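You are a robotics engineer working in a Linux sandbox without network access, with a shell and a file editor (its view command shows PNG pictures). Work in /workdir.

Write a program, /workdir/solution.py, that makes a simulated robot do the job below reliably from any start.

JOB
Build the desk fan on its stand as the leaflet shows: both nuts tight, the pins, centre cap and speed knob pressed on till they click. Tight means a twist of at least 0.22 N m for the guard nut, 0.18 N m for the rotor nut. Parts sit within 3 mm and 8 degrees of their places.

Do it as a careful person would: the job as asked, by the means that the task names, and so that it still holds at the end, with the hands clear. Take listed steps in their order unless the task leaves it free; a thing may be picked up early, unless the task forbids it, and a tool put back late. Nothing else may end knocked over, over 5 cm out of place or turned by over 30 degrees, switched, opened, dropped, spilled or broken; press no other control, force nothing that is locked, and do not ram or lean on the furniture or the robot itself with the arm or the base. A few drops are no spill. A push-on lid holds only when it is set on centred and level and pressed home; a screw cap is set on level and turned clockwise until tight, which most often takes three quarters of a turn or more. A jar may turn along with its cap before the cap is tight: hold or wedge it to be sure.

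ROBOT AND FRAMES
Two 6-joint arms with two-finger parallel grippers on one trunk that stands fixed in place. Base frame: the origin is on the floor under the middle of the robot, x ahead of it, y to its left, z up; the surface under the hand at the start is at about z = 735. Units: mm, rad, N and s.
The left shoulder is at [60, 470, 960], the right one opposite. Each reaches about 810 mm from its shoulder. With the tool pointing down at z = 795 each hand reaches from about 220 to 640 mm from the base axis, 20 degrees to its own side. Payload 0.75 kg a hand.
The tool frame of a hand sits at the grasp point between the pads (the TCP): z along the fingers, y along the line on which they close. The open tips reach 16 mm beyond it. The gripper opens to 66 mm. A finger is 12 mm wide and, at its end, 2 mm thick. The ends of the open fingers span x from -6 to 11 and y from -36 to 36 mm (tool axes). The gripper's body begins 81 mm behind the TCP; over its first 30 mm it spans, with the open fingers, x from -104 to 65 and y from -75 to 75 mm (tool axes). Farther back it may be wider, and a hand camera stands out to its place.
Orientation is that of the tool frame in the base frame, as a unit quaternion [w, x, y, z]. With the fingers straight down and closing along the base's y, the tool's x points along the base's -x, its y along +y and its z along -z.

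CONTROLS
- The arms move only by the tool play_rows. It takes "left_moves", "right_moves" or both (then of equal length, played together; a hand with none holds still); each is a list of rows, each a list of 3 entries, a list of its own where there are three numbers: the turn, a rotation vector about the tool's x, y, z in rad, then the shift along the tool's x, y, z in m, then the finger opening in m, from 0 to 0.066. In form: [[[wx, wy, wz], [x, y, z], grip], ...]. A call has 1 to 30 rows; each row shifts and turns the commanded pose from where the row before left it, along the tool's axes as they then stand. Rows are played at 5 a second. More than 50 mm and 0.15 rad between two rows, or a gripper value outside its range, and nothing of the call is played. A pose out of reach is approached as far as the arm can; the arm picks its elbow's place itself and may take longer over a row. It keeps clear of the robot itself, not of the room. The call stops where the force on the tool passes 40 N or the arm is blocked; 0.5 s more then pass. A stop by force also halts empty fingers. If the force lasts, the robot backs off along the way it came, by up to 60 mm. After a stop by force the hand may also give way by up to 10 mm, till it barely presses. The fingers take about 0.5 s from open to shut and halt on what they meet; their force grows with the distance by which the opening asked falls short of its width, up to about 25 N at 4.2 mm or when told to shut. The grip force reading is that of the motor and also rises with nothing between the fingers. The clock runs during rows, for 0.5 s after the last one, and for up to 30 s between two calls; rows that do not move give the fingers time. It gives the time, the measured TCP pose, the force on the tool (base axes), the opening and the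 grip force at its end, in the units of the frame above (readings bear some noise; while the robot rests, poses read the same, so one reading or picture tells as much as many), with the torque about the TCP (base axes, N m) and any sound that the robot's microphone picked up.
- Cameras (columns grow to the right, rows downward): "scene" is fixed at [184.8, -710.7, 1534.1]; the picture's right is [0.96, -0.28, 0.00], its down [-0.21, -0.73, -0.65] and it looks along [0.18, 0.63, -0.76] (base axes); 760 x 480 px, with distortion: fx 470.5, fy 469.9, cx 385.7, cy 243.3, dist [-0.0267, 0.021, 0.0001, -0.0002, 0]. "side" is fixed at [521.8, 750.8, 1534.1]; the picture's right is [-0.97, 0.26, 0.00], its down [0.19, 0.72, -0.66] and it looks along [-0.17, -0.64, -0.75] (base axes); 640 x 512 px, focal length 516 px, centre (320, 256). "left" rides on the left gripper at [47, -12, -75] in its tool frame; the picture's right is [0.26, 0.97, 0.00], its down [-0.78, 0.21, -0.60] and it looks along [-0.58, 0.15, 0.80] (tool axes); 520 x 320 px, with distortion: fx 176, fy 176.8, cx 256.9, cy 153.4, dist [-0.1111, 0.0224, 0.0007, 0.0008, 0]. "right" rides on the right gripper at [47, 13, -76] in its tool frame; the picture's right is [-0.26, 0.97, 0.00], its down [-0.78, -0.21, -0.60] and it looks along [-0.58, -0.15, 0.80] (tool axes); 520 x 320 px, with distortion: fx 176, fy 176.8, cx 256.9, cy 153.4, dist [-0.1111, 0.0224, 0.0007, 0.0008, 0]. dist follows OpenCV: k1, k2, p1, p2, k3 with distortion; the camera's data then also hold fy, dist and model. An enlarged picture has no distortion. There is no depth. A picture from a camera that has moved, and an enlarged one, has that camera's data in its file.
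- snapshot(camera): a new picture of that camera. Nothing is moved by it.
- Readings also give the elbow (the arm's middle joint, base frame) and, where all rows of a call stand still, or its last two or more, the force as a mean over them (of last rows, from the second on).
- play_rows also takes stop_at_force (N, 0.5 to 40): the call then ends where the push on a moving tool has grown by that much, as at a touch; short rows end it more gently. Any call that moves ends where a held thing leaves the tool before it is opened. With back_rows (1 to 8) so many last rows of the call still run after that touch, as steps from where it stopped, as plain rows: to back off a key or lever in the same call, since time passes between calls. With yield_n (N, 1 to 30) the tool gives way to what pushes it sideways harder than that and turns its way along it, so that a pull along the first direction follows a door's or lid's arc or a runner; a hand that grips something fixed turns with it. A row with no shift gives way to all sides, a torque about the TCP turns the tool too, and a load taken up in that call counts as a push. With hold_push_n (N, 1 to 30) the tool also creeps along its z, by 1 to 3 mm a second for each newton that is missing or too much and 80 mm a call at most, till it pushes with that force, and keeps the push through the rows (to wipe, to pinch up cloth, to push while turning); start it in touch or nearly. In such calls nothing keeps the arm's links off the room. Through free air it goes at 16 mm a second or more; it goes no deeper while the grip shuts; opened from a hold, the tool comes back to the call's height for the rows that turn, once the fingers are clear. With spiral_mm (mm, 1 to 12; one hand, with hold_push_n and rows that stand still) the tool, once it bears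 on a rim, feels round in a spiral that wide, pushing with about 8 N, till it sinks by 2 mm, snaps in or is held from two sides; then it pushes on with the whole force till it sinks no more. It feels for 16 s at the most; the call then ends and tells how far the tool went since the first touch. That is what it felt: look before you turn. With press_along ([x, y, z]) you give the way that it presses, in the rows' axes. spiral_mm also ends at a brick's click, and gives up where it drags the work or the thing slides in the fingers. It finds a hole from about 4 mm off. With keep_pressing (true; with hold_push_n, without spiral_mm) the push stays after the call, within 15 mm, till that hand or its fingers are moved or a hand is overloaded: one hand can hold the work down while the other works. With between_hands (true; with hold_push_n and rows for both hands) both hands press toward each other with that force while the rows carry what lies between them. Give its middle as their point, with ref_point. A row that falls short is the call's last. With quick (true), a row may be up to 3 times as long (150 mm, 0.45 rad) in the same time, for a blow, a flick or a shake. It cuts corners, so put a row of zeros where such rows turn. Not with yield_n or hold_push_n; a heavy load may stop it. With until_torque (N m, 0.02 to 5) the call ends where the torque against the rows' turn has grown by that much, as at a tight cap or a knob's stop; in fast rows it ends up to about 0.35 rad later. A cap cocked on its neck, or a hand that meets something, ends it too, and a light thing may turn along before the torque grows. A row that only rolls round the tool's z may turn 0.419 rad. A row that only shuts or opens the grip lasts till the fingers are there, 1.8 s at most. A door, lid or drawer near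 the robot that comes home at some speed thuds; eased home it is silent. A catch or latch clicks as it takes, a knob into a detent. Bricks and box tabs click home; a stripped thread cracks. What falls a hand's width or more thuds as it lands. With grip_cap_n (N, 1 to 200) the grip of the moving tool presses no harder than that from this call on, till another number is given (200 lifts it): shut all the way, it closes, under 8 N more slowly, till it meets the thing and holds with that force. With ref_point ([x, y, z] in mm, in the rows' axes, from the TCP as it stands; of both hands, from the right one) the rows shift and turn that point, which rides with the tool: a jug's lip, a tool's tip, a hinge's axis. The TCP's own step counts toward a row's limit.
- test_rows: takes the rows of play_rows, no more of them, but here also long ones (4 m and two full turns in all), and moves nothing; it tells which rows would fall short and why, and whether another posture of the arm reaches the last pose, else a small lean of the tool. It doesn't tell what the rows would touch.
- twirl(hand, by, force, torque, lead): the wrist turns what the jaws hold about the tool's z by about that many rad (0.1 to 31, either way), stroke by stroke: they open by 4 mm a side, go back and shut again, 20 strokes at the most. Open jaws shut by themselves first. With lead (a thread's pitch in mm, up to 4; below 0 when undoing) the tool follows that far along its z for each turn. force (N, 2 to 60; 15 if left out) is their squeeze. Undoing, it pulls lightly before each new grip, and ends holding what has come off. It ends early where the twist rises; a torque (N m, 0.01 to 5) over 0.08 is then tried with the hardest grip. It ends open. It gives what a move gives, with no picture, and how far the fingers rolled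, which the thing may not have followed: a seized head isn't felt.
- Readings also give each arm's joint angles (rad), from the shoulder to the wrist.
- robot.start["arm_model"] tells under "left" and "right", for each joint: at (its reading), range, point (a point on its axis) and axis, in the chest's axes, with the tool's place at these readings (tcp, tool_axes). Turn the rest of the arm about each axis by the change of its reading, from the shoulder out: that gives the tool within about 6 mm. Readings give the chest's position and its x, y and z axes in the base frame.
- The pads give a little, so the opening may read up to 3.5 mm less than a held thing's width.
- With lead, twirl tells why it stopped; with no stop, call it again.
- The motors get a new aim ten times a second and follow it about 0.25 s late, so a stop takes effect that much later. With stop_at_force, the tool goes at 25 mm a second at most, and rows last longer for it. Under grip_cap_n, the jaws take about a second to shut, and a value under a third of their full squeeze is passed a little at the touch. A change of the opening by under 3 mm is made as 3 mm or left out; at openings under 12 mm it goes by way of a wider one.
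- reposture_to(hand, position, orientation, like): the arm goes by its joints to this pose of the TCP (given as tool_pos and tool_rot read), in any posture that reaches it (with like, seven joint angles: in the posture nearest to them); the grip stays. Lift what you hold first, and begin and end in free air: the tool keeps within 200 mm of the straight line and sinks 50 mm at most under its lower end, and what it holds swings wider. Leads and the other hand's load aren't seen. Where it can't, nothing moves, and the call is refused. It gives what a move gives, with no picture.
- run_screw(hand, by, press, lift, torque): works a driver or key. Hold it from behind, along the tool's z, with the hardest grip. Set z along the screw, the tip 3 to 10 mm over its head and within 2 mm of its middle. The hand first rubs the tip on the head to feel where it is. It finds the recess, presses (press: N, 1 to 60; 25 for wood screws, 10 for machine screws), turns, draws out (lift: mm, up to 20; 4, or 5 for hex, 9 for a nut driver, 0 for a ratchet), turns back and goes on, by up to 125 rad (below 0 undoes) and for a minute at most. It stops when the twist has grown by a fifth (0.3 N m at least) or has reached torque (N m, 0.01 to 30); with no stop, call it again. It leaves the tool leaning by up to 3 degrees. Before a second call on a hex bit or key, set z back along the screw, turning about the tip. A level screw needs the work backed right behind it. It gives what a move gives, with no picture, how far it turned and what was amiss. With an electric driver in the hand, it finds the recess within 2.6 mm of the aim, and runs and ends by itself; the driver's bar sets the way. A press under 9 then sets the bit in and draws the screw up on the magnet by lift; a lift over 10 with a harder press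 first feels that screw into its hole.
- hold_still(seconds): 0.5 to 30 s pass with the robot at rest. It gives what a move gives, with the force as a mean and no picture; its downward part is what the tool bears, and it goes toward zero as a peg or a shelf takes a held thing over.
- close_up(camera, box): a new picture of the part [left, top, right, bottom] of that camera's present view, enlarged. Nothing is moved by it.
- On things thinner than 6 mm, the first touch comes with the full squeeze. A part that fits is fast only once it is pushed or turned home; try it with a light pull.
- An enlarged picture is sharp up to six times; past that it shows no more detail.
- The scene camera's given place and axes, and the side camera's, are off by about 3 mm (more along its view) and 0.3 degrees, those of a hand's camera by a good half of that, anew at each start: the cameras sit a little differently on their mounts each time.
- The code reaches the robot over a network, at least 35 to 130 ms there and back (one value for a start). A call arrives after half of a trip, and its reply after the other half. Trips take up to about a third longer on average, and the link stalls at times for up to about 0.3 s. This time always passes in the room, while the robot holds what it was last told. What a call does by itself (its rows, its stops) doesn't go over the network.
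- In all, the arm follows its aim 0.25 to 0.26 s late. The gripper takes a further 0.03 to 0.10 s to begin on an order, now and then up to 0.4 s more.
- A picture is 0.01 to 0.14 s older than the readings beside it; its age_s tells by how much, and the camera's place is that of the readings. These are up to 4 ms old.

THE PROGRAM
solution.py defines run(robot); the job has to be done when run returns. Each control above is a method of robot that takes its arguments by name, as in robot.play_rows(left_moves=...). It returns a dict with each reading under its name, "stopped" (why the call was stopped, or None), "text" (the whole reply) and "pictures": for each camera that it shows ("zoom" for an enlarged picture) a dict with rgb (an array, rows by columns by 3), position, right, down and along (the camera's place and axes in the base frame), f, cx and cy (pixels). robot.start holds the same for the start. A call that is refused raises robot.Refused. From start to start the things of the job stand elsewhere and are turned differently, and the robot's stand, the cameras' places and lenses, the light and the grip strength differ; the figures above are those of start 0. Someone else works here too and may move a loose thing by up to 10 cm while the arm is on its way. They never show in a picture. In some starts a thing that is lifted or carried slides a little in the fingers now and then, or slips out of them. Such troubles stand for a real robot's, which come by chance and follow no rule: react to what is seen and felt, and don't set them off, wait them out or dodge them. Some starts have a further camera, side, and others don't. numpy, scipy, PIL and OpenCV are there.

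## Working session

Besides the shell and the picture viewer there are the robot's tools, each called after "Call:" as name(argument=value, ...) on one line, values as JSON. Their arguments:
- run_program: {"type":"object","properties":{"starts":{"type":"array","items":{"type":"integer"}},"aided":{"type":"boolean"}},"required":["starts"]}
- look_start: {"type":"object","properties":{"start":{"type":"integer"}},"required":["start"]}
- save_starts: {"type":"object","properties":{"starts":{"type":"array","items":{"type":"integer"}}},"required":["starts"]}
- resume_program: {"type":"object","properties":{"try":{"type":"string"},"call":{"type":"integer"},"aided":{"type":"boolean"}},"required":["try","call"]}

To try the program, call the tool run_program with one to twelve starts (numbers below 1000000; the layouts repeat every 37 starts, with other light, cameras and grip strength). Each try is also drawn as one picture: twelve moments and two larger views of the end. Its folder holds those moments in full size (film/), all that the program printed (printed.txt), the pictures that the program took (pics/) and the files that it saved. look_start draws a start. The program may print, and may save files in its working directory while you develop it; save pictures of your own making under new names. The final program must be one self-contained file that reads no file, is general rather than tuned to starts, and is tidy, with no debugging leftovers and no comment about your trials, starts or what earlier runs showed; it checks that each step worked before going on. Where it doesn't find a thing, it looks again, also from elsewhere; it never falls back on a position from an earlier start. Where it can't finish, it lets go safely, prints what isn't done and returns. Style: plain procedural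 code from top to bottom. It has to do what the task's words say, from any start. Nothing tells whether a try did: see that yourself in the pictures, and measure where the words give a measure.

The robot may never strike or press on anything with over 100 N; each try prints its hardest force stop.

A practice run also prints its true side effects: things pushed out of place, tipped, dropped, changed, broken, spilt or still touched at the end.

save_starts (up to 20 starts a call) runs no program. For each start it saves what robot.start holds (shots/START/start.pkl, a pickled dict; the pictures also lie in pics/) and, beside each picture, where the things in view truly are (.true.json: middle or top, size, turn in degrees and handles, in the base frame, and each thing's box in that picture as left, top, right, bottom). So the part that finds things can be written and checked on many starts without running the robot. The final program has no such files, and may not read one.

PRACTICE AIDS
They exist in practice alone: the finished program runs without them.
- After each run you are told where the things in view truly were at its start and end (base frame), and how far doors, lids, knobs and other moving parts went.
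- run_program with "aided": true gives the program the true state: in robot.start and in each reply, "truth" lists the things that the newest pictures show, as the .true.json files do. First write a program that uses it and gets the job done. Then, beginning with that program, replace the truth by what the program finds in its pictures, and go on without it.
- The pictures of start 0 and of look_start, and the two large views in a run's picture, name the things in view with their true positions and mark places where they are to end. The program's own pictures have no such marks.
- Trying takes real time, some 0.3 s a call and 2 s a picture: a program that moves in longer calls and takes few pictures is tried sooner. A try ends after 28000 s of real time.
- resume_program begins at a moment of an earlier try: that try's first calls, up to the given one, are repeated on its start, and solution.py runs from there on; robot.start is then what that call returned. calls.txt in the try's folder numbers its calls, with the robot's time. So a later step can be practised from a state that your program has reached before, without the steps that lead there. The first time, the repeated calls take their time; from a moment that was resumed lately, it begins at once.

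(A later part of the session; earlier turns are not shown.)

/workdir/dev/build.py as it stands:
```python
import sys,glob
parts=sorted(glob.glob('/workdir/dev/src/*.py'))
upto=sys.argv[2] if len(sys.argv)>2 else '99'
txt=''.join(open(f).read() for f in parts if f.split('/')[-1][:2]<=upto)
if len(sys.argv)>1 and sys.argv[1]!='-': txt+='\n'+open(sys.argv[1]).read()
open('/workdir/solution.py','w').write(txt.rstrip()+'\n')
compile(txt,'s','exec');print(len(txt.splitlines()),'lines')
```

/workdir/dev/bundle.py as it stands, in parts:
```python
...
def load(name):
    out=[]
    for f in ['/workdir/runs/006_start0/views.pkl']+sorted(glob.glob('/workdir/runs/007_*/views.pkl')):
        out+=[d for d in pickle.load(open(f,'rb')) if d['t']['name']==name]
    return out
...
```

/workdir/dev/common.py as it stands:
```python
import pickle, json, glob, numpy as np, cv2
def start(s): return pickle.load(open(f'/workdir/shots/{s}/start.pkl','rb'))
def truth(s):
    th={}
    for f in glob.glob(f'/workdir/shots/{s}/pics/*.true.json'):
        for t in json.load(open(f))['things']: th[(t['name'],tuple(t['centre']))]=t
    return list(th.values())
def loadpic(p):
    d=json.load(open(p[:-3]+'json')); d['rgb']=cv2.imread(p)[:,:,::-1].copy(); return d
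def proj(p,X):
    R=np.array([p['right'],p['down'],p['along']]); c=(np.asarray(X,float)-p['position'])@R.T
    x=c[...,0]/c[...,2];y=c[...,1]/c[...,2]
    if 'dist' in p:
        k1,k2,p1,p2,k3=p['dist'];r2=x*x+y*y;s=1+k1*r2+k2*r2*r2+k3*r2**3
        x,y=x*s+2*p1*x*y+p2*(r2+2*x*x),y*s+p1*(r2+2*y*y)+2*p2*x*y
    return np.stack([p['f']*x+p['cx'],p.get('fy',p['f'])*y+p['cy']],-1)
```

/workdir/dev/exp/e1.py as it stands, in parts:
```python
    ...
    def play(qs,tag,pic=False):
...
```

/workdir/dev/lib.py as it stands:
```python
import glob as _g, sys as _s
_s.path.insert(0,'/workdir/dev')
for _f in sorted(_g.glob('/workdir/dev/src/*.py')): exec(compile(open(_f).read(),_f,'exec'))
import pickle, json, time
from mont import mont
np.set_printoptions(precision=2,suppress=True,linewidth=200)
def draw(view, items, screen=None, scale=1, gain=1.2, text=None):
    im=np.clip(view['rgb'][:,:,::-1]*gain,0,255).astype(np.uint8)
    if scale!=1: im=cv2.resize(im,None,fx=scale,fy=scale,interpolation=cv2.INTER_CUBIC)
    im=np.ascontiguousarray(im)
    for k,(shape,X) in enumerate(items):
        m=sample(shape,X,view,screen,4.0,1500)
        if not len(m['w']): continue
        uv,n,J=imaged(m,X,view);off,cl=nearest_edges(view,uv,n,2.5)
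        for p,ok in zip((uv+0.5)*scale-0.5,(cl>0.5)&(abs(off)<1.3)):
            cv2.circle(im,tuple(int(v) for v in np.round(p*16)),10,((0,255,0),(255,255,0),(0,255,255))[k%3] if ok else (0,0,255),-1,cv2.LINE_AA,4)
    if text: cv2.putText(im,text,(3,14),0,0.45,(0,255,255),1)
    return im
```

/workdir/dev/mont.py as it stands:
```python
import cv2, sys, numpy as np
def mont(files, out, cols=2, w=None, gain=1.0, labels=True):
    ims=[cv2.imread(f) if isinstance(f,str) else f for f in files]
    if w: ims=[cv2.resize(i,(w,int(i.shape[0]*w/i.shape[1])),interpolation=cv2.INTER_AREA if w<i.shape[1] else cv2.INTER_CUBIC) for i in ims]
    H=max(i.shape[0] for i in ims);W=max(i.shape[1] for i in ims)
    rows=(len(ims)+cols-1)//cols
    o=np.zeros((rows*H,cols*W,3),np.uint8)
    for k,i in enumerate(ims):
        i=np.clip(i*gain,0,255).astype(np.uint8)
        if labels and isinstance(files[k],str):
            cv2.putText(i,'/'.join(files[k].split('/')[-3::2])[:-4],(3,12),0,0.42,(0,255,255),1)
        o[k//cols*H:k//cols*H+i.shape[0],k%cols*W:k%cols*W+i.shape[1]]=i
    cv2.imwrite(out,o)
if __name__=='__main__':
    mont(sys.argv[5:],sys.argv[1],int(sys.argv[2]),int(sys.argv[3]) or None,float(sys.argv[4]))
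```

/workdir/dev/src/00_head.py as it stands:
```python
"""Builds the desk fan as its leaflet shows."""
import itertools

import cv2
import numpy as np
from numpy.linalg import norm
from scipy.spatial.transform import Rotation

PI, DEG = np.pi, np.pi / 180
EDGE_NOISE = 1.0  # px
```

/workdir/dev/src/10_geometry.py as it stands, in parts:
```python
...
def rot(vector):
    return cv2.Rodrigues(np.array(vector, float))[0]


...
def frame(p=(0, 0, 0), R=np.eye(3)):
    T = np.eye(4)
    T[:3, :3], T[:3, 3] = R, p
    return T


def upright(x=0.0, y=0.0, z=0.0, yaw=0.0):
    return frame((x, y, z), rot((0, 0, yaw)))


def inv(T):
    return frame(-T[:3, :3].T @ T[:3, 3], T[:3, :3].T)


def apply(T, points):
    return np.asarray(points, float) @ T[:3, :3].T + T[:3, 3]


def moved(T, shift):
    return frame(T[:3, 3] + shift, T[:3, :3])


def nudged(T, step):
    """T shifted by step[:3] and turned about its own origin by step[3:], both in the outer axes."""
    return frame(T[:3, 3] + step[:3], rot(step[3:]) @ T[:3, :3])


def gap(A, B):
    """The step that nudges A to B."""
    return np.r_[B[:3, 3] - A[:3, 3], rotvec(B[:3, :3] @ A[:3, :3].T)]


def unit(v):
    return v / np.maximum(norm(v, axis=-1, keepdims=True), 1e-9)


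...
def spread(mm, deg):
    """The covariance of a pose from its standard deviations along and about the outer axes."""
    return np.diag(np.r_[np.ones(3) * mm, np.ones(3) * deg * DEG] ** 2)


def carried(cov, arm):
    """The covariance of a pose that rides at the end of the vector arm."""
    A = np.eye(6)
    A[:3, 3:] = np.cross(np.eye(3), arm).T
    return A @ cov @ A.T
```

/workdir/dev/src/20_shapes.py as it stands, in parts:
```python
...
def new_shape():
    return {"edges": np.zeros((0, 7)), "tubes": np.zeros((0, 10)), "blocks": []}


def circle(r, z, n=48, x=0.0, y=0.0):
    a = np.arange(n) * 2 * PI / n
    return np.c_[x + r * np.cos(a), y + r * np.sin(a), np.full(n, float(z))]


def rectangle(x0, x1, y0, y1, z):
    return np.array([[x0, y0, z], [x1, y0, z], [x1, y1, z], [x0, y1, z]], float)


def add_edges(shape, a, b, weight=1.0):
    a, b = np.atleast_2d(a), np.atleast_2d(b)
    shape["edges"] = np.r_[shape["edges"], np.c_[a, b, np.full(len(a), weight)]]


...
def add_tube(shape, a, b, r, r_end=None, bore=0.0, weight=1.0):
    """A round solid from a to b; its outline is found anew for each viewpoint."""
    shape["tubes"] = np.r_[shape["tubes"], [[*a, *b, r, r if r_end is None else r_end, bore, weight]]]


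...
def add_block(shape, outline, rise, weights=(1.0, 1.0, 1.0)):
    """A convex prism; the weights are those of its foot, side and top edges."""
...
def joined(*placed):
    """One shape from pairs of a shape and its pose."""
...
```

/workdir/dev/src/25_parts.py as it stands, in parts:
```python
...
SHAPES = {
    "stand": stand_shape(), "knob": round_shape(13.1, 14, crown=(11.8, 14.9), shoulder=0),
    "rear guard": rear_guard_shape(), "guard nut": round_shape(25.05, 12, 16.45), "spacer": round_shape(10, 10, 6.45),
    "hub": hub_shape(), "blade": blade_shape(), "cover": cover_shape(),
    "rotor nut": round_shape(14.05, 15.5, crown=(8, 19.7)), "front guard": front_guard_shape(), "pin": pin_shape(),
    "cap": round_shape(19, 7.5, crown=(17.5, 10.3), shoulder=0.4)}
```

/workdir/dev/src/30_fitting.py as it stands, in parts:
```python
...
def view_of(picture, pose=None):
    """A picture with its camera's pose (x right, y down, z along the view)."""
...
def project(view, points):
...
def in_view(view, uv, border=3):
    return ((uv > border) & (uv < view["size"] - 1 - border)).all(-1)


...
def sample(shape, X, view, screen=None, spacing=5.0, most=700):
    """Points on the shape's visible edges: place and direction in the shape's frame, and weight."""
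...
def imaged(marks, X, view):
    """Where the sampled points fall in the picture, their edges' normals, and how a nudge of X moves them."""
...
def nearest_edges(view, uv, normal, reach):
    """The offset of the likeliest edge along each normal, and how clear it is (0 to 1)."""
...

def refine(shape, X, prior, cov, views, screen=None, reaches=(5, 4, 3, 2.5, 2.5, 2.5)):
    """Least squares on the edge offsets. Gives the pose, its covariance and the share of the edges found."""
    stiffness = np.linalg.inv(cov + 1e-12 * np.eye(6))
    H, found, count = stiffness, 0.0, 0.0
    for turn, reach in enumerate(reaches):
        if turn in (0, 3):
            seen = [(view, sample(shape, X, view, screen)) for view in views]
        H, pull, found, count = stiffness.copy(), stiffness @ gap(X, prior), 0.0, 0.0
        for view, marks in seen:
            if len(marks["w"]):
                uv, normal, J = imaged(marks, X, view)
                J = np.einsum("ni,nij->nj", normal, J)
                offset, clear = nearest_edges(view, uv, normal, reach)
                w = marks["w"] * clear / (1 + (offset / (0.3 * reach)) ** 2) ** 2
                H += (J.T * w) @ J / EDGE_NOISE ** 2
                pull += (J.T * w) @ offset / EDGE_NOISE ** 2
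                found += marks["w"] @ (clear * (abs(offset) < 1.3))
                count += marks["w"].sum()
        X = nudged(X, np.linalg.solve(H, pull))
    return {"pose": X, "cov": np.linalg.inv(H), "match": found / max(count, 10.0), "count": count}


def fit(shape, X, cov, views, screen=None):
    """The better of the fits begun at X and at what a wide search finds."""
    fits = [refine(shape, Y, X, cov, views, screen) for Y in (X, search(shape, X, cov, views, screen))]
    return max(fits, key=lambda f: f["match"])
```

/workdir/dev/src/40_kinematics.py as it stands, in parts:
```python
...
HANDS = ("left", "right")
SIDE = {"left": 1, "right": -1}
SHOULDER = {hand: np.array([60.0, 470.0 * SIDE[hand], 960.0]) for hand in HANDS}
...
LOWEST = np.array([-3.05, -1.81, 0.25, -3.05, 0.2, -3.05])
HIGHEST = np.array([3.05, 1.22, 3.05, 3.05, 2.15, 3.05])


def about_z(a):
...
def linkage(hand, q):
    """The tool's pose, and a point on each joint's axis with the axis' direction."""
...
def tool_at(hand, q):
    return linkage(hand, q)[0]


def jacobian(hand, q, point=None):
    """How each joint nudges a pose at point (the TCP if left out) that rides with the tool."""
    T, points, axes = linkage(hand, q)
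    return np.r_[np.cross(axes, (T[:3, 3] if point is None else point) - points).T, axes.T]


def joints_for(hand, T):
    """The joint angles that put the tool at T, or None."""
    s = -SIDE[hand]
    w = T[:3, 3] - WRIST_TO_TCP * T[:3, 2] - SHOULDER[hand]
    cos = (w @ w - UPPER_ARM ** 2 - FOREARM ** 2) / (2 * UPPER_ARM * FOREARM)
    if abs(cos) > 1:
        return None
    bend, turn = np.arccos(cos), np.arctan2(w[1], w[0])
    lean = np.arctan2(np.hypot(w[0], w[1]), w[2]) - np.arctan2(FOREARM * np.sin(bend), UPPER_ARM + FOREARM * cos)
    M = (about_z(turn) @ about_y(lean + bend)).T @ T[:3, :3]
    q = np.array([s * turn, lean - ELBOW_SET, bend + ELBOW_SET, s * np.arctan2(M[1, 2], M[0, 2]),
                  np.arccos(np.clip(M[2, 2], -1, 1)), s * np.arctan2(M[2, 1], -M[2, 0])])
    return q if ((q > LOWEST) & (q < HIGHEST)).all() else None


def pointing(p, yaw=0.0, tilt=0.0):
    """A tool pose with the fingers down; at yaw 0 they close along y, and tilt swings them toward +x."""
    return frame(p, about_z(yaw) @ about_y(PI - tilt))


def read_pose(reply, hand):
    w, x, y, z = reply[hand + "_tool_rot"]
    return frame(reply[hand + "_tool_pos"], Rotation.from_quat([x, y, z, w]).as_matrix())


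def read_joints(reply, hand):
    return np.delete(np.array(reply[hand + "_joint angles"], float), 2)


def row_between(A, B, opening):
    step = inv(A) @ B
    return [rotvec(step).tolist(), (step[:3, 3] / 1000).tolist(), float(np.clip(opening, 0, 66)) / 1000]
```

View /workdir/view/a.png

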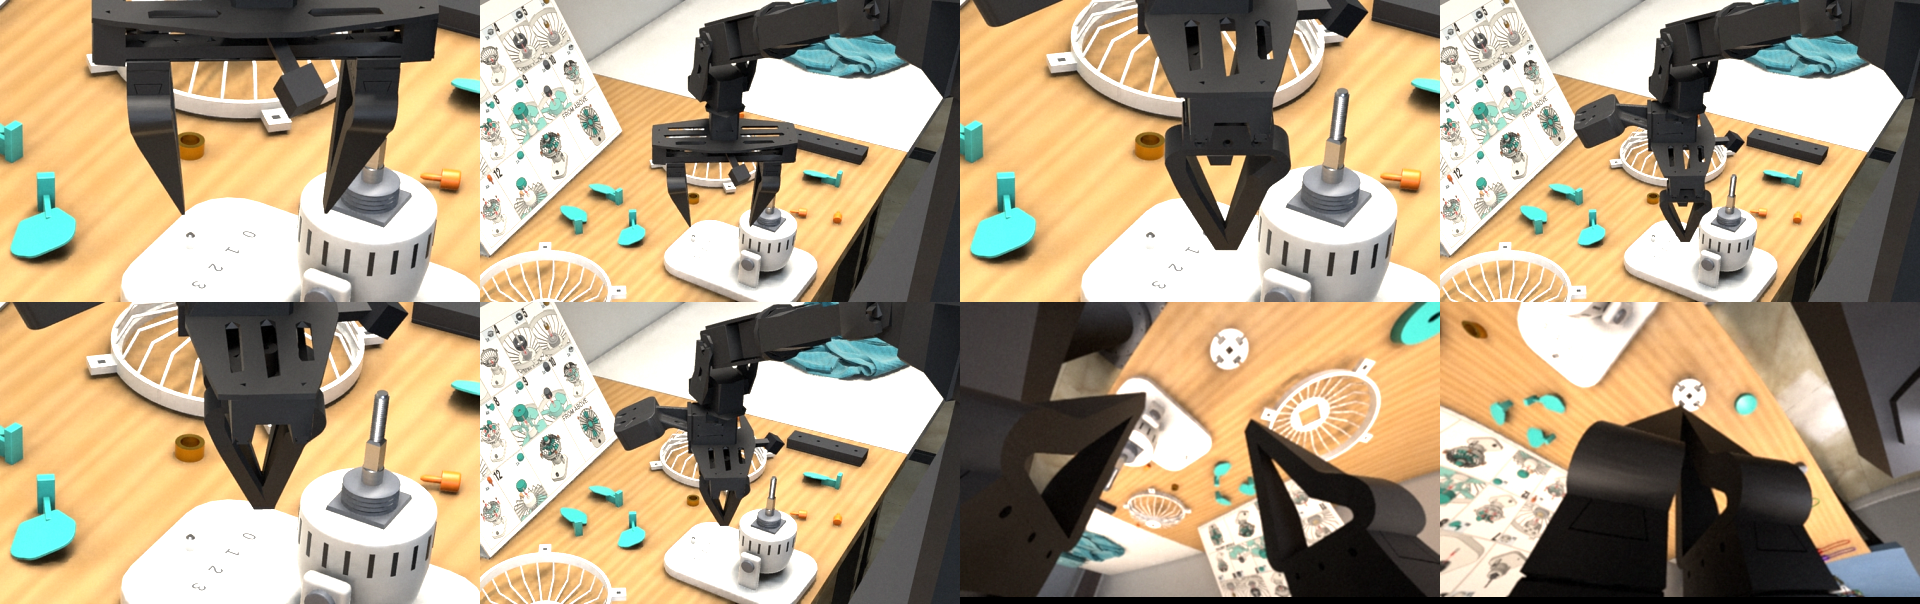

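```bash
cd /workdir/dev; export OMP_NUM_THREADS=1 OPENBLAS_NUM_THREADS=1; python - <<'E'
from lib import *
from common import start
D=pickle.load(open('/workdir/runs/007_start13/views.pkl','rb'))
D=[d for d in D if d['cam']=='left'][::2]
st=start(13)
S=[(read_pose(st,'left'),view_of(st['pictures']['left'])['pose'],read_joints(st,'left'))]+[(d['T'],view_of(d['full'])['pose'],d['q']) for d in D]
for name in ('tool','fk'):
    TT=[s[0] if name=='tool' else tool_at('left',s[2]) for s in S]
    A=np.concatenate([np.c_[T[:3,:3],np.eye(3)] for T in TT]);b=np.concatenate([s[1][:3,3]-T[:3,3] for s,T in zip(S,TT)])
    k=np.linalg.lstsq(A,b,rcond=None)[0];print(name,k,(b-A@k).reshape(-1,3).T)
print(np.array([s[0][:3,3]-tool_at('left',s[2])[:3,3] for s in S]).T)
h,X,log=pickle.load(open('/workdir/runs/009_start14/log.pkl','rb'))
L=[e for e in log if 'pic' in e]
M=np.array([gap(np.eye(4),inv(e['T'])@view_of(e['pic'])['pose']) for e in L]);print(M.mean(0),M.std(0)*[1,1,1,1000,1000,1000])
M=np.array([gap(np.eye(4),inv(tool_at(h,e['q']))@view_of(e['pic'])['pose']) for e in L]);print(M.mean(0),M.std(0)*[1,1,1,1000,1000,1000])
st=start(14);print(gap(np.eye(4),inv(read_pose(st,h))@view_of(st['pictures'][h])['pose']))
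E
```

```text
tool [ 47.18 -12.53 -75.43   0.66  -0.64   1.07] [[-0.06 -0.07  0.18  0.05 -0.03  0.05 -0.12]
 [-0.27  0.06  0.11 -0.17  0.13  0.08  0.05]
 [-0.29  0.11  0.21 -0.07  0.01  0.    0.02]]
fk [ 47.51 -12.58 -77.44   0.39  -0.44  -0.42] [[-0.18 -0.05 -0.01 -0.23  0.38  0.09 -0.  ]
 [ 0.12 -0.01  0.09 -0.27  0.21  0.11 -0.24]
 [-0.45  0.41  0.19  0.14 -0.5  -0.36  0.57]]
[[-0.68 -0.4  -0.55 -0.69  0.62  0.18 -0.08]
 [ 0.36 -0.08 -0.02  0.13  0.32  0.4   0.41]
 [ 0.34  0.86  0.52  0.84  0.13  0.15  1.02]]
[ 48.15  13.37 -75.61  -0.45  -0.58   1.76] [0.15 0.18 0.19 1.02 1.16 0.96]
[ 48.49  13.35 -76.08  -0.45  -0.58   1.76] [0.14 0.27 0.37 1.05 1.1  0.92]
[ 48.49  12.53 -75.7   -0.45  -0.58   1.76]
```

```bash
cd /workdir/dev; python - <<'E'
s=open('src/00_head.py').read()
s=s.replace("import itertools\n","import itertools\nfrom types import SimpleNamespace\n").replace("from scipy.spatial.transform import Rotation\n","from scipy.linalg import block_diag\nfrom scipy.spatial import ConvexHull\nfrom scipy.spatial.transform import Rotation\n")
s=s.replace("EDGE_NOISE = 1.0  # px\n","""EDGE_NOISE = 1.0  # px
JOB = SimpleNamespace(robot=None, cov=np.zeros((0, 0)), table=735.0)
ARMS = {}  # each hand's readings and what it was last told
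CAMERAS = {}  # each camera's whole view
NODES = {}  # all that has a pose: the hands, the cameras and the parts


class Trouble(Exception):
    \"\"\"A step did not go as planned.\"\"\"
""")
open('src/00_head.py','w').write(s)
s=open('src/10_geometry.py').read()
s=s[:s.index("def carried")]+'''def lever(arm):
    """How a nudge of one pose nudges another that rides at the end of the vector arm."""
    A = np.eye(6)
    A[:3, 3:] = np.cross(np.eye(3), arm).T
    return A


def carried(cov, arm):
    return lever(arm) @ cov @ lever(arm).T


def turned(cov, R):
    return block_diag(R, R) @ cov @ block_diag(R, R).T


'''
open('src/10_geometry.py','w').write(s)
s=open('src/30_fitting.py').read()
a=s.index("def refine");b=s.index("def fit(")
s=s[:a]+'''def refine(shape, X, prior, cov, views, screen=None, reaches=(5, 4, 3, 2.5, 2.5, 2.5)):
    """Least squares on the edge offsets. Gives the pose, what the pictures tell about it, and the share of the
    edges that was found."""
    stiffness = np.linalg.inv(cov + 1e-12 * np.eye(6))
    for turn, reach in enumerate(reaches):
        if turn in (0, 3):
            seen = [(view, sample(shape, X, view, screen)) for view in views]
        H, pull, found, count = np.zeros((6, 6)), np.zeros(6), 0.0, 0.0
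        for view, marks in seen:
            if len(marks["w"]):
                uv, normal, J = imaged(marks, X, view)
                J = np.einsum("ni,nij->nj", normal, J)
                offset, clear = nearest_edges(view, uv, normal, reach)
                w = marks["w"] * clear / (1 + (offset / (0.3 * reach)) ** 2) ** 2
                H += (J.T * w) @ J / EDGE_NOISE ** 2
                pull += (J.T * w) @ offset / EDGE_NOISE ** 2
                found += marks["w"] @ (clear * (abs(offset) < 1.3))
                count += marks["w"].sum()
        pull += H @ gap(prior, X)
        step = np.linalg.solve(H + stiffness, pull)
        X = nudged(prior, step)
    return {"pose": X, "info": H, "pull": pull, "match": found / max(count, 10.0), "count": count,
            "surprise": step @ stiffness @ step}


'''+s[b:]
open('src/30_fitting.py','w').write(s)
E
cat > src/45_belief.py <<'E'
# ---------------------------------------------------------------- where everything is: one Kalman filter
# Each node has a pose in its parent's frame (None is the room). A hand hangs on its arm's six unknown joint
# offsets, a hand camera and a held part on the hand, and a mounted part on the stand.

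SLACK = spread(0.8, 0.2)  # what the joint offsets leave unexplained
SLACK_FADES = 0.7  # rad of joint travel


def add_node(name, parent, pose, cov, **more):
    NODES[name] = {"parent": parent, "pose": pose, "slot": slice(len(JOB.cov), len(JOB.cov) + 6), **more}
    JOB.cov = block_diag(JOB.cov, cov)


def put_node(name, parent, pose, cov):
    """Forgets what was known of the node and begins anew."""
    node = NODES[name]
    node.update(parent=parent, pose=pose)
    JOB.cov[node["slot"]], JOB.cov[:, node["slot"]] = 0, 0
    JOB.cov[node["slot"], node["slot"]] = cov


def located(name):
    """A node's pose in the room, and how the filter's state nudges it."""
    if name is None:
        return np.eye(4), np.zeros((6, len(JOB.cov)))
    node = NODES[name]
    outer, A = located(node["parent"])
    if "hand" in node:
        q = ARMS[node["hand"]]["q"] + node["pose"]
        A[:, node["slot"]] = jacobian(node["hand"], q)
        return tool_at(node["hand"], q), A
    X = outer @ node["pose"]
    A = lever(X[:3, 3] - outer[:3, 3]) @ A
    A[:, node["slot"]] += block_diag(outer[:3, :3], outer[:3, :3])
    return X, A


def where(name):
    return located(name)[0]


def relative(name, other):
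    """A node's pose in the room, and how the state nudges it against the other node."""
    (X, A), (Y, B) = located(name), located(other)
    return X, A - lever(X[:3, 3] - Y[:3, 3]) @ B


def learn(A, info, pull):
    """Takes in a measurement of the nudge A @ state, given as its information and information times value."""
    gain = JOB.cov @ A.T @ np.linalg.inv(np.eye(6) + info @ A @ JOB.cov @ A.T)
    step = gain @ pull
    JOB.cov = JOB.cov - gain @ info @ A @ JOB.cov
    JOB.cov = (JOB.cov + JOB.cov.T) / 2
    for node in NODES.values():
        part = step[node["slot"]]
        node["pose"] = node["pose"] + part if "hand" in node else nudged(node["pose"], part)


def pin_down(name, other, pose, cov):
    """Takes in that a node stands at pose in the other's frame, within cov in that frame's axes."""
    (X, A), Y = relative(name, other), where(other)
    info = np.linalg.inv(turned(cov, Y[:3, :3]))
    learn(A, info, info @ gap(X, Y @ pose))


def hang(name, parent):
    """From now on the node rides with this parent."""
    (X, A), Y, slot = relative(name, parent), where(parent), NODES[name]["slot"]
    F = np.eye(len(JOB.cov))
    F[slot] = block_diag(Y[:3, :3].T, Y[:3, :3].T) @ A
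    JOB.cov = F @ JOB.cov @ F.T
    NODES[name].update(parent=parent, pose=inv(Y) @ X)


def loosen(name, cov):
    """The node may have moved by cov, in its parent's axes."""
    JOB.cov[NODES[name]["slot"], NODES[name]["slot"]] += cov


def take_readings(reply):
    for hand, arm in ARMS.items():
        q, rough = joints_for(hand, read_pose(reply, hand), any_angle=True), read_joints(reply, hand)
        q = q if q is not None and abs(q - rough).max() < 0.05 else rough
        keep, node = np.exp(-norm((q - arm["q"]) * [1, 1, 1, 1, 1, 0.5]) / SLACK_FADES), NODES[hand]
        node["pose"] = nudged(np.eye(4), keep * gap(np.eye(4), node["pose"]))
        JOB.cov[node["slot"]] *= keep
        JOB.cov[:, node["slot"]] *= keep
        loosen(hand, (1 - keep ** 2) * SLACK)
        arm.update(q=q, width=reply[hand + "_grip_width"], force=np.array(reply[hand + "_force"]))


def begin(robot):
    JOB.robot = robot
    for hand in HANDS:
        T = read_pose(robot.start, hand)
        q = joints_for(hand, T, any_angle=True)
        ARMS[hand] = {"q": q, "aim": q + SAG, "side": np.zeros(6), "opening": 66.0}
        at_tips = jacobian(hand, joints_for(hand, pointing((400, 150 * SIDE[hand], JOB.table + 100))))[:3] / 6
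        offsets = np.linalg.inv(np.diag((np.array([2, 2, 2.5, 3, 3, 3]) * DEG) ** -2) + at_tips.T @ at_tips)
        add_node(hand + " arm", None, np.zeros(6), offsets, hand=hand)
        add_node(hand, hand + " arm", np.eye(4), SLACK)
    for name, picture in robot.start["pictures"].items():
        CAMERAS[name] = view_of(picture)
        if name in HANDS:
            mount = inv(read_pose(robot.start, name)) @ CAMERAS[name]["pose"]
            add_node(name + " camera", name, mount, spread(1.8, 0.2))
        else:
            add_node(name + " camera", None, CAMERAS[name]["pose"], spread(4, 0.3))
    take_readings(robot.start)


E
python - <<'E'
s=open('/workdir/dev/src/40_kinematics.py').read()
s=s.replace('def joints_for(hand, T):','def joints_for(hand, T, any_angle=False):').replace("return q if ((q > LOWEST) & (q < HIGHEST)).all() else None","return q if any_angle or ((q > LOWEST) & (q < HIGHEST)).all() else None")
s=s.replace("HIGHEST = np.array([3.05, 1.22, 3.05, 3.05, 2.15, 3.05])","""HIGHEST = np.array([3.05, 1.22, 3.05, 3.05, 2.15, 3.05])
PLAY = np.array([2.5, 15, 7, 3, 5, 3]) / 1000  # how far a joint's aim may lie from it before friction lets it move
SAG = np.array([0, -12, 3, 0, -2, 0]) / 1000  # where the middle of that play lies""")
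s+='''def finger_corners(opening, side):
    sections = ((16, -1.2, 8.4, -0.2, 2), (-20, -13.4, 15.8, 2.9, 16), (-42, -27, 26, 4.5, 24), (-81, -27, 26, 5, 24))
    return np.array([(x, side * (opening / 2 + y), z) for z, x0, x1, y0, y1 in sections
                     for x in (x0, x1) for y in (y0, y1)])


def finger_shape(opening):
    """The fingers as their own camera sees them: two solids, and the outline of their tips."""
    shape = new_shape()
    for side in (-1, 1):
        planes = np.unique(ConvexHull(finger_corners(opening, side)).equations.round(6), axis=0)
        shape["blocks"].append(planes * [1, 1, 1, -1])
        line = np.array([(15.76, 15.7, -20), (8.38, 0.22, 16.16), (-1.13, -0.3, 14.73), (-15.07, 3.44, -25)])
        line = (line + (0, opening / 2, 0)) * (1, side, 1)
        add_edges(shape, line[:-1], line[1:])
    return shape


'''
open('/workdir/dev/src/40_kinematics.py','w').write(s)
E
cat > src/50_motion.py <<'E'
# ---------------------------------------------------------------- moving an arm

def joints_to(hand, T, any_angle=False):
    """What the joints will read when the tool truly stands at T, or None."""
    q = joints_for(hand, T @ inv(NODES[hand]["pose"]), any_angle=True)
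    if q is None:
        return None
    q = q - NODES[hand + " arm"]["pose"]
    return q if any_angle or ((q > LOWEST + 0.03) & (q < HIGHEST - 0.03)).all() else None


def true_tool(hand, q):
    return tool_at(hand, q + NODES[hand + " arm"]["pose"]) @ NODES[hand]["pose"]


def between(A, B, step=10.0):
    """Poses on the straight way from A to B, without A."""
    way = gap(A, B)
    n = int(np.ceil(max(norm(way[:3]) / step, norm(way[3:]) * 250 / step, 1e-6)))
    return [nudged(A, way * k / n) for k in range(1, n + 1)]


def send(hand, aims, opening=None, **options):
    """Plays joint aims, split into rows that are short enough."""
    arm, rows = ARMS[hand], []
    arm["opening"] = arm["opening"] if opening is None else opening
    for aim in aims:
        for n in itertools.count(1):
            poses = [tool_at(hand, arm["aim"] + (aim - arm["aim"]) * k / n) for k in range(n + 1)]
            piece = [row_between(A, B, arm["opening"]) for A, B in zip(poses, poses[1:])]
            if all(norm(turn) < 0.145 and norm(shift) < 0.045 for turn, shift, _ in piece):
                break
        rows, arm["aim"] = rows + piece, aim
    for k in range(0, len(rows), 30):
        reply = JOB.robot.play_rows(**{hand + "_moves": rows[k:k + 30]}, **options)
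        take_readings(reply)
        if reply["stopped"]:
            break
    return reply


def rebase(hand):
    """In free air the aim lies within the joints' play; whatever seems to lie beyond is drift."""
    arm = ARMS[hand]
    arm["side"] = np.clip((arm["aim"] - arm["q"] - SAG) / PLAY, -1, 1)
    arm["aim"] = arm["q"] + SAG + arm["side"] * PLAY


def aims_along(hand, path):
    """Aims that lead the joints along the path, ahead of them by their play."""
    arm, aims = ARMS[hand], []
    side, last = arm["side"].copy(), arm["q"]
    for q in path:
        side += np.clip(abs(q - last) / 0.002, 0, 1) * (np.sign(q - last) - side)
        aims.append(q + SAG + side * PLAY)
        last = q
    return aims


def follow(hand, path, opening=None, rest=0):
    """Moves through free air along a path of joint readings."""
    aims = aims_along(hand, path)
    reply = send(hand, aims + aims[-1:] * rest, opening)
    rebase(hand)
    if reply["stopped"]:
        raise Trouble(f"the {hand} arm was stopped: {reply['stopped']}")
    return reply


def path_through(hand, poses):
    path = [joints_to(hand, T) for T in poses]
    if any(q is None for q in path):
        raise Trouble(f"out of the {hand} arm's reach")
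    return path


def slide_to(hand, T, step=15.0, opening=None, rest=0):
    return follow(hand, path_through(hand, between(where(hand), T, step)), opening, rest)


def settle(hand, T, within=(0.5, 1.5, 0.7), point=(0, 0, 0), tries=6):
    """Corrects the tool until its point is at T within so many mm sideways, mm in height and degrees."""
    for _ in range(tries):
        miss = gap(where(hand) @ frame(point), T @ frame(point))
        if norm(miss[:2]) < within[0] and abs(miss[2]) < within[1] and norm(miss[3:]) < within[2] * DEG:
            return True
        arm = ARMS[hand]
        weights = 1 / np.array([within[0]] * 2 + [within[1]] + [within[2] * DEG] * 3)
        J = jacobian(hand, arm["q"], apply(tool_at(hand, arm["q"]), point)) * weights[:, None]
        best = None
        for free in ([0, 1, 2, 3, 4, 5], [0, 2, 3, 4, 5], [0, 1, 3, 4, 5], [0, 3, 4, 5], [0, 2, 5], [2, 4], [0, 5]):
            step = np.zeros(6)
            step[free] = np.linalg.solve(J[:, free].T @ J[:, free] + np.eye(len(free)) / 0.03 ** 2,
                                         J[:, free].T @ (miss * weights))
            doubt = (0.25 * PLAY * abs(np.sign(step) - arm["side"]) + 0.0004) * (step != 0)
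            cost = norm(miss * weights - J @ step) ** 2 + norm(J * doubt) ** 2
            best = min(best or (np.inf,), (cost, step), key=lambda b: b[0])
        follow(hand, [arm["q"] + best[1]])
    return False


def set_fingers(hand, opening, wait=2, **options):
    return send(hand, [ARMS[hand]["aim"]] * wait, opening, **options)


E
cat > src/55_looking.py <<'E'
# ---------------------------------------------------------------- looking

def shape_of(name):
    return SHAPES[NODES[name]["kind"]]


def parts():
    return [name for name, node in NODES.items() if "kind" in node]


def corners_of(name):
    return apply(where(name), shape_of(name)["edges"][:, :3])


def whole_view(camera):
    return dict(CAMERAS[camera], pose=where(camera + " camera"))


def zoom(camera, points, margin=0.0):
    """An enlarged picture of the points and margin mm around them, or None if they are out of view."""
    view = whole_view(camera)
    depth = apply(inv(view["pose"]), points)[:, 2]
    uv = project(view, points)[depth > 20]
    if not in_view(view, uv).any():
        return None
    pad = view["f"] * margin / depth[depth > 20].min()
    low, high = np.clip(uv.min(0) - pad, 0, view["size"]), np.clip(uv.max(0) + pad, 0, view["size"])
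    half = view["size"] * np.clip(((high - low) / view["size"]).max(), 1 / 6, 1) / 2
    middle = np.clip((low + high) / 2, half, view["size"] - half)
    box = [int(round(v)) for v in (*(middle - half), *(middle + half))]
    picture = JOB.robot.close_up(camera=camera, box=box)["pictures"]["zoom"]
    return dict(view_of(picture, view["pose"]), camera=camera)


def arm_shape(hand):
    """The arm's links and the gripper's body, as far as they hide things from another camera."""
    shape, body = new_shape(), new_shape()
    T, points, _ = linkage(hand, ARMS[hand]["q"] + NODES[hand + " arm"]["pose"])
    for a, b, r in ((points[0] - (0, 0, 150), points[0], 70), (points[0], points[2], 55), (points[2], points[3], 40),
                    (apply(T, (0, 0, -235)), apply(T, (0, 0, -110)), 42)):
        add_tube(shape, a, b, r)
    for x0, x1, y in ((-30, 30, 76), (-106, 65, 25)):
        add_block(body, rectangle(x0, x1, -y, y, -81), (0, 0, -60))
    return joined((shape, np.eye(4)), (body, T))


def screen_for(name, view):
    """All else that may hide the part in this view."""
    eye, target = view["pose"][:3, 3], where(name)[:3, 3]
    placed = [(finger_shape(ARMS[hand]["width"]), where(hand)) for hand in HANDS]
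    placed += [(arm_shape(hand), np.eye(4)) for hand in HANDS if hand != view["camera"]]
    for other in parts():
        X = where(other)
        share = np.clip((X[:3, 3] - target) @ (eye - target) / norm(eye - target) ** 2, 0, 1)
        sizes = sum(norm(shape_of(n)["edges"][:, :3], axis=1).max() for n in (name, other))
        if other != name and norm(target + share * (eye - target) - X[:3, 3]) < sizes:
            placed.append((shape_of(other), X))
    return joined(*placed)


def measure(name, view, least=0.55, shape=None):
    """Fits the part in the view and, if it is clearly there, takes that in. Gives the fit, or None."""
    if view is None:
        return None
    view["pose"] = where(view["camera"] + " camera")
    X, A = relative(name, view["camera"] + " camera")
    distance = norm(X[:3, 3] - view["pose"][:3, 3])
    sight = unit(X[:3, 3] - view["pose"][:3, 3])
    noise = spread(0.12, 0.15) + block_diag(np.outer(sight, sight) * (0.003 * distance) ** 2, np.zeros((3, 3)))
    if NODES[name].get("kind") in ROUND:
        noise[3:, 3:] += np.outer(X[:3, 2], X[:3, 2]) * 0.1 ** 2
    screen = None if shape else screen_for(name, view)
    found = fit(shape or shape_of(name), X, A @ JOB.cov @ A.T * 1.5 + noise, [view], screen)
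    good = found["match"] > least and found["count"] > 25 and found["surprise"] < 40
    seen(name, view, shape or shape_of(name), found, screen, good, X)  # dev
    if good:
        damp = np.linalg.inv(np.eye(6) + found["info"] @ noise)
        learn(A, damp @ found["info"], damp @ found["pull"])
    return found if good else None


def look(camera, name, least=0.55):
    X, A = relative(name, camera + " camera")
    doubt = np.sqrt(np.trace((A @ JOB.cov @ A.T)[:3, :3]))
    return measure(name, zoom(camera, corners_of(name), 3 + 2 * doubt), least)


def find_own_fingers(hand):
    """Where the hand's camera sits, from the outline of the open fingers."""
    shape = dict(finger_shape(ARMS[hand]["width"]), blocks=[])
    return measure(hand, zoom(hand, apply(where(hand), shape["edges"][:, :3]), 3), 0.6, shape)


E
cat >> src/25_parts.py <<'E'
E
python - <<'E'
s=open('/workdir/dev/src/25_parts.py').read().rstrip()+'''
ROUND = ("knob", "guard nut", "spacer", "cover", "rotor nut", "pin", "cap")


'''
open('/workdir/dev/src/25_parts.py','w').write(s)
E
cat > exp/base.py <<'E'
import pickle, traceback, os, time
np.set_printoptions(precision=2,suppress=True,linewidth=200)
DEV=SimpleNamespace(n=0,log=open('log.txt','w'),data=[],t=0.0,calls=0,hand=None,real=time.time())
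def say(*a):
    print('%6.1f c%d'%(DEV.t,DEV.calls),*a,file=DEV.log,flush=True)
def drawn(view, items, screen=None, text=None):
    im=view['rgb'][:,:,::-1].astype(np.float32);im=np.ascontiguousarray(np.clip(im*np.clip(110/im.mean(),1,2.5),0,255).astype(np.uint8))
    for k,(shape,X) in enumerate(items):
        m=sample(shape,X,view,screen,5.0,900)
        if not len(m['w']): continue
        uv,n,J=imaged(m,X,view);off,cl=nearest_edges(view,uv,n,2.5)
        for p,ok in zip(uv,(cl>0.5)&(abs(off)<1.3)):
            cv2.circle(im,tuple(int(v) for v in np.round(p*16)),12,(0,255,0) if ok else (0,0,255),-1,cv2.LINE_AA,4)
    if text: cv2.putText(im,text,(3,14),0,0.5,(0,255,255),1)
    return im
def seen(name,view,shape,found,screen,good,X):
    DEV.n+=1;g=gap(X,found['pose'])
    txt='%03d %s %s m%.2f n%d s%.0f %s'%(DEV.n,view['camera'],name,found['match'],found['count'],found['surprise'],'' if good else 'BAD')
    say('  see',txt,g[:3].round(1),(g[3:]/DEG).round(1))
    cv2.imwrite('v%03d.jpg'%DEV.n,drawn(view,[(shape,found['pose'])],screen,txt),[1,85])
    if view['camera'] in HANDS: DEV.data.append(dict(n=DEV.n,name=name,cam=view['camera'],q=ARMS[view['camera']]['q'].copy(),rel=inv(view['pose'])@found['pose'],R=view['pose'][:3,:3],info=found['info'],good=good,parent=NODES[name]['parent'],match=found['match']))
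def photo(camera,p,size=30,text=''):
    v=zoom(camera,np.array([p],float),size)
    if v is not None:
        DEV.n+=1;cv2.imwrite('v%03d.jpg'%DEV.n,drawn(v,[],None,'%03d %s'%(DEV.n,text)),[1,85]);say('  photo',DEV.n,camera,text)
class Spy:
    def __init__(s,r): s.r=r;s.start=r.start;s.Refused=r.Refused
    def __getattr__(s,k):
        def f(**kw):
            r=getattr(s.r,k)(**kw);DEV.calls+=1
            if 'time' in r:
                DEV.t=r['time']
                extra=[l for l in r['text'].split('\n') if not l.startswith(('time:','left_','right_','chest','left joints allow','right joints allow'))]
                if extra or r.get('stopped'): say('  <',k,r.get('stopped'),extra)
            return r
        return f
KIND={'fan stand':'stand','brass spacer':'spacer','rotor hub':'hub','fan blade':'blade','hub cover':'cover','guard pin':'pin'}
def true_pose(t):
    k=KIND.get(t['name'],t['name']);X=upright(*t['centre'][:2],735,t['yaw']*DEG)
    if k=='stand': X=X@upright(0,35)
    if k=='blade': X=X@upright(-29,0)
    if k=='pin': X=X@frame((0,0,6.45),rot((0,PI/2,0)))
    return k,X
def from_truth(truth):
    n={}
    for t in truth:
        k,X=true_pose(t);n[k]=n.get(k,0)+1
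        add_node(k+(' %d'%n[k] if k in('blade','pin') else ''),None,X,spread((2,2,0.1),(0.05,0.05,0.01 if k in ROUND and k!='pin' else 3)),kind=k)
def run(robot):
    try: main(Spy(robot))
    except Exception: print(traceback.format_exc()[-700:]);say(traceback.format_exc())
    say('end; real',round(time.time()-DEV.real))
    pickle.dump((DEV.data,NODES,JOB.cov,ARMS,CAMERAS and {k:{a:b for a,b in v.items() if a in('pose','f','dist','centre','size')} for k,v in CAMERAS.items()}),open('state.pkl','wb'))
def swing(hand,T,opening=None,rest=1):
    q=joints_to(hand,T)
    if q is None: raise Trouble('reach')
    follow(hand,[q],opening,rest)
def azimuth(hand,p): return np.arctan2(*(np.array(p)-SHOULDER[hand])[1::-1])
E
cat > exp/e3.py <<'E'
def main(robot):
    begin(robot);from_truth(robot.start['truth'])
    for h in HANDS: find_own_fingers(h);say(h,NODES[h+' camera']['pose'][:3,3])
    for h in HANDS: swing(h,pointing([250,500*SIDE[h],1000]))
    for h in HANDS:
        for name in parts():
            p=where(name)[:3,3]
            if p[1]*SIDE[h]<-100: continue
            top=corners_of(name)[:,2].max()
            for tilt in (0,15,30):
                T=pointing([p[0],p[1],max(top+60,850)],azimuth(h,p)+np.random.uniform(-1.2,1.2)*(tilt==0),tilt*DEG)
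                q=joints_to(h,T)
                if q is not None and q[2]>0.6: break
            else: continue
            if norm(p[:2]-where('stand')[:2,3])<190 and name!='stand': continue
            U=where(h);U[2,3]=max(U[2,3],980);V=T.copy();V[2,3]=980
            if joints_to(h,V) is None or joints_to(h,U) is None: continue
            swing(h,U,rest=0);swing(h,V,rest=0);swing(h,T)
            say(h,name,'miss',gap(where(h),T)[:3]);look(h,name)
            for k in range(2):
                T2=moved(T,np.random.normal(size=3)*[3,3,1]-[0,0,8*k]);c=DEV.calls;slide_to(h,T2,5);m0=gap(where(h),T2)[:3];ok=settle(h,T2,(0.4,1.0,0.6),(0,0,15),8)
                say('  settle',ok,DEV.calls-c,m0,gap(where(h)@frame((0,0,15)),T2@frame((0,0,15)))[:3])
            look(h,name)
        say(h,'offsets',NODES[h+' arm']['pose']/DEG,NODES[h+' camera']['pose'][:3,3])
        U=where(h);U[2,3]=980
        if joints_to(h,U) is not None: swing(h,U)
        swing(h,pointing([250,500*SIDE[h],1000]))
    for name in parts(): look('scene',name)
    for t in robot.start['truth']:
        k,X=true_pose(t);n=min(parts(),key=lambda n:norm(where(n)[:3,3]-X[:3,3]));g=gap(X,where(n));say(n,g[:3],g[3:]/DEG)
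E
cat > x.sh <<'E'
cd /workdir/dev; cat exp/base.py "$@" > exp/cur.py; python build.py exp/cur.py
E
chmod +x x.sh; ./x.sh exp/e3.py; grep -n "pin" pmodels.py bundle.py | head
```

```text
989 lines
pmodels.py:62:def m_pin(p):
pmodels.py:76:'guard pin':(m_pin,dict(h=12,r=6.5,sr=2.2,z0=-14,z1=-11,tr=1)),
pmodels.py:86:    if n=='guard pin': X=frame((c[0],c[1],741.5),rot((0,0,y))@rot((0,91*DEG,0)))@upright(0,0,1)
bundle.py:41:    for n,fx in (('brass spacer',()),('guard nut',()),('hub cover',()),('rotor hub',()),('guard pin',()),('rotor nut',()),('centre cap',()),('speed knob',())):
```

Call:
run_program(starts=[14,17], aided=true)

```text
start 14: the program ran to its end; ended at 225 s after 252 calls; force stops 0; side effects: none; picture: runs/011_start14/film.png
truly, at the start (base frame, mm): fan stand middle [435.0, -72.0, 818.0], turned -169.0 degrees; rear guard middle [526.0, 201.0, 757.0], turned -90.0 degrees; brass spacer middle [346.0, 127.0, 740.0], turned -104.0 degrees; rotor hub middle [294.0, -119.0, 744.0], turned 173.0 degrees; fan blade middle [303.0, -264.0, 748.0], turned -90.0 degrees; fan blade middle [579.0, -115.0, 748.0], turned -3.0 degrees; fan blade middle [249.0, -371.0, 748.0], turned 118.0 degrees; fan blade middle [578.0, -432.0, 748.0], turned -33.0 degrees; hub cover middle [448.0, 376.0, 742.0], turned 18.0 degrees; front guard middle [485.0, -290.0, 768.0], turned -90.0 degrees; guard nut middle [297.0, 56.0, 741.0], turned -83.0 degrees; rotor nut middle [304.0, 116.0, 745.0], turned -3.0 degrees; guard pin middle [430.0, -465.0, 742.0], turned 138.0 degrees; guard pin middle [234.0, -230.0, 742.0], turned 158.0 degrees; guard pin middle [230.0, -143.0, 742.0], turned -105.0 degrees; guard pin middle [329.0, -380.0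, 742.0], turned 49.0 degrees
truly, at the end (base frame, mm): fan stand middle [435.0, -72.0, 818.0], turned -169.0 degrees; rear guard middle [526.0, 201.0, 757.0], turned -90.0 degrees; brass spacer middle [346.0, 127.0, 740.0], turned -104.0 degrees; rotor hub middle [294.0, -119.0, 744.0], turned 173.0 degrees; fan blade middle [303.0, -264.0, 748.0], turned -90.0 degrees; fan blade middle [579.0, -115.0, 748.0], turned -3.0 degrees; fan blade middle [249.0, -371.0, 748.0], turned 118.0 degrees; fan blade middle [578.0, -432.0, 748.0], turned -33.0 degrees; hub cover middle [448.0, 376.0, 742.0], turned 18.0 degrees; front guard middle [485.0, -290.0, 768.0], turned -90.0 degrees; guard nut middle [297.0, 56.0, 741.0], turned -83.0 degrees; rotor nut middle [304.0, 116.0, 745.0], turned -3.0 degrees; guard pin middle [430.0, -465.0, 742.0], turned 138.0 degrees; guard pin middle [234.0, -230.0, 742.0], turned 158.0 degrees; guard pin middle [230.0, -143.0, 742.0], turned -105.0 degrees; guard pin middle [329.0, -380.0, 742.0], turned 49.0 degrees

start 17: the program ran to its end; ended at 228 s after 262 calls; force stops 0; side effects: none; picture: runs/011_start17/film.png
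truly, at the start (base frame, mm): fan stand middle [443.0, 54.0, 818.0], turned 12.0 degrees; rear guard middle [550.0, 307.0, 757.0], turned -160.0 degrees; brass spacer middle [578.0, 1.0, 740.0], turned -30.0 degrees; rotor hub middle [290.0, 406.0, 744.0], turned -130.0 degrees; fan blade middle [299.0, 125.0, 748.0], turned 15.0 degrees; fan blade middle [271.0, -80.0, 748.0], turned 171.0 degrees; fan blade middle [280.0, 12.0, 748.0], turned 154.0 degrees; fan blade middle [278.0, -256.0, 748.0], turned 142.0 degrees; hub cover middle [384.0, 364.0, 742.0], turned -76.0 degrees; front guard middle [529.0, -203.0, 768.0], turned -149.0 degrees; guard nut middle [381.0, 230.0, 741.0], turned -102.0 degrees; rotor nut middle [432.0, 545.0, 745.0], turned 143.0 degrees; guard pin middle [532.0, -358.0, 742.0], turned -42.0 degrees; guard pin middle [293.0, -169.0, 742.0], turned -131.0 degrees; guard pin middle [226.0, -331.0, 742.0], turned 124.0 degrees; guard pin middle [230.0, -393.0, 742.0], turned 116.0 degrees
truly, at the end (base frame, mm): fan stand middle [443.0, 54.0, 818.0], turned 12.0 degrees; rear guard middle [550.0, 307.0, 757.0], turned -160.0 degrees; brass spacer middle [578.0, 1.0, 740.0], turned -30.0 degrees; rotor hub middle [290.0, 406.0, 744.0], turned -130.0 degrees; fan blade middle [299.0, 125.0, 748.0], turned 15.0 degrees; fan blade middle [271.0, -80.0, 748.0], turned 171.0 degrees; fan blade middle [280.0, 12.0, 748.0], turned 154.0 degrees; fan blade middle [278.0, -256.0, 748.0], turned 142.0 degrees; hub cover middle [384.0, 364.0, 742.0], turned -76.0 degrees; front guard middle [529.0, -203.0, 768.0], turned -149.0 degrees; guard nut middle [381.0, 230.0, 741.0], turned -102.0 degrees; rotor nut middle [432.0, 545.0, 745.0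], turned 143.0 degrees; guard pin middle [532.0, -358.0, 742.0], turned -42.0 degrees; guard pin middle [293.0, -169.0, 742.0], turned -131.0 degrees; guard pin middle [226.0, -331.0, 742.0], turned 124.0 degrees; guard pin middle [230.0, -393.0, 742.0], turned 116.0 degrees
```

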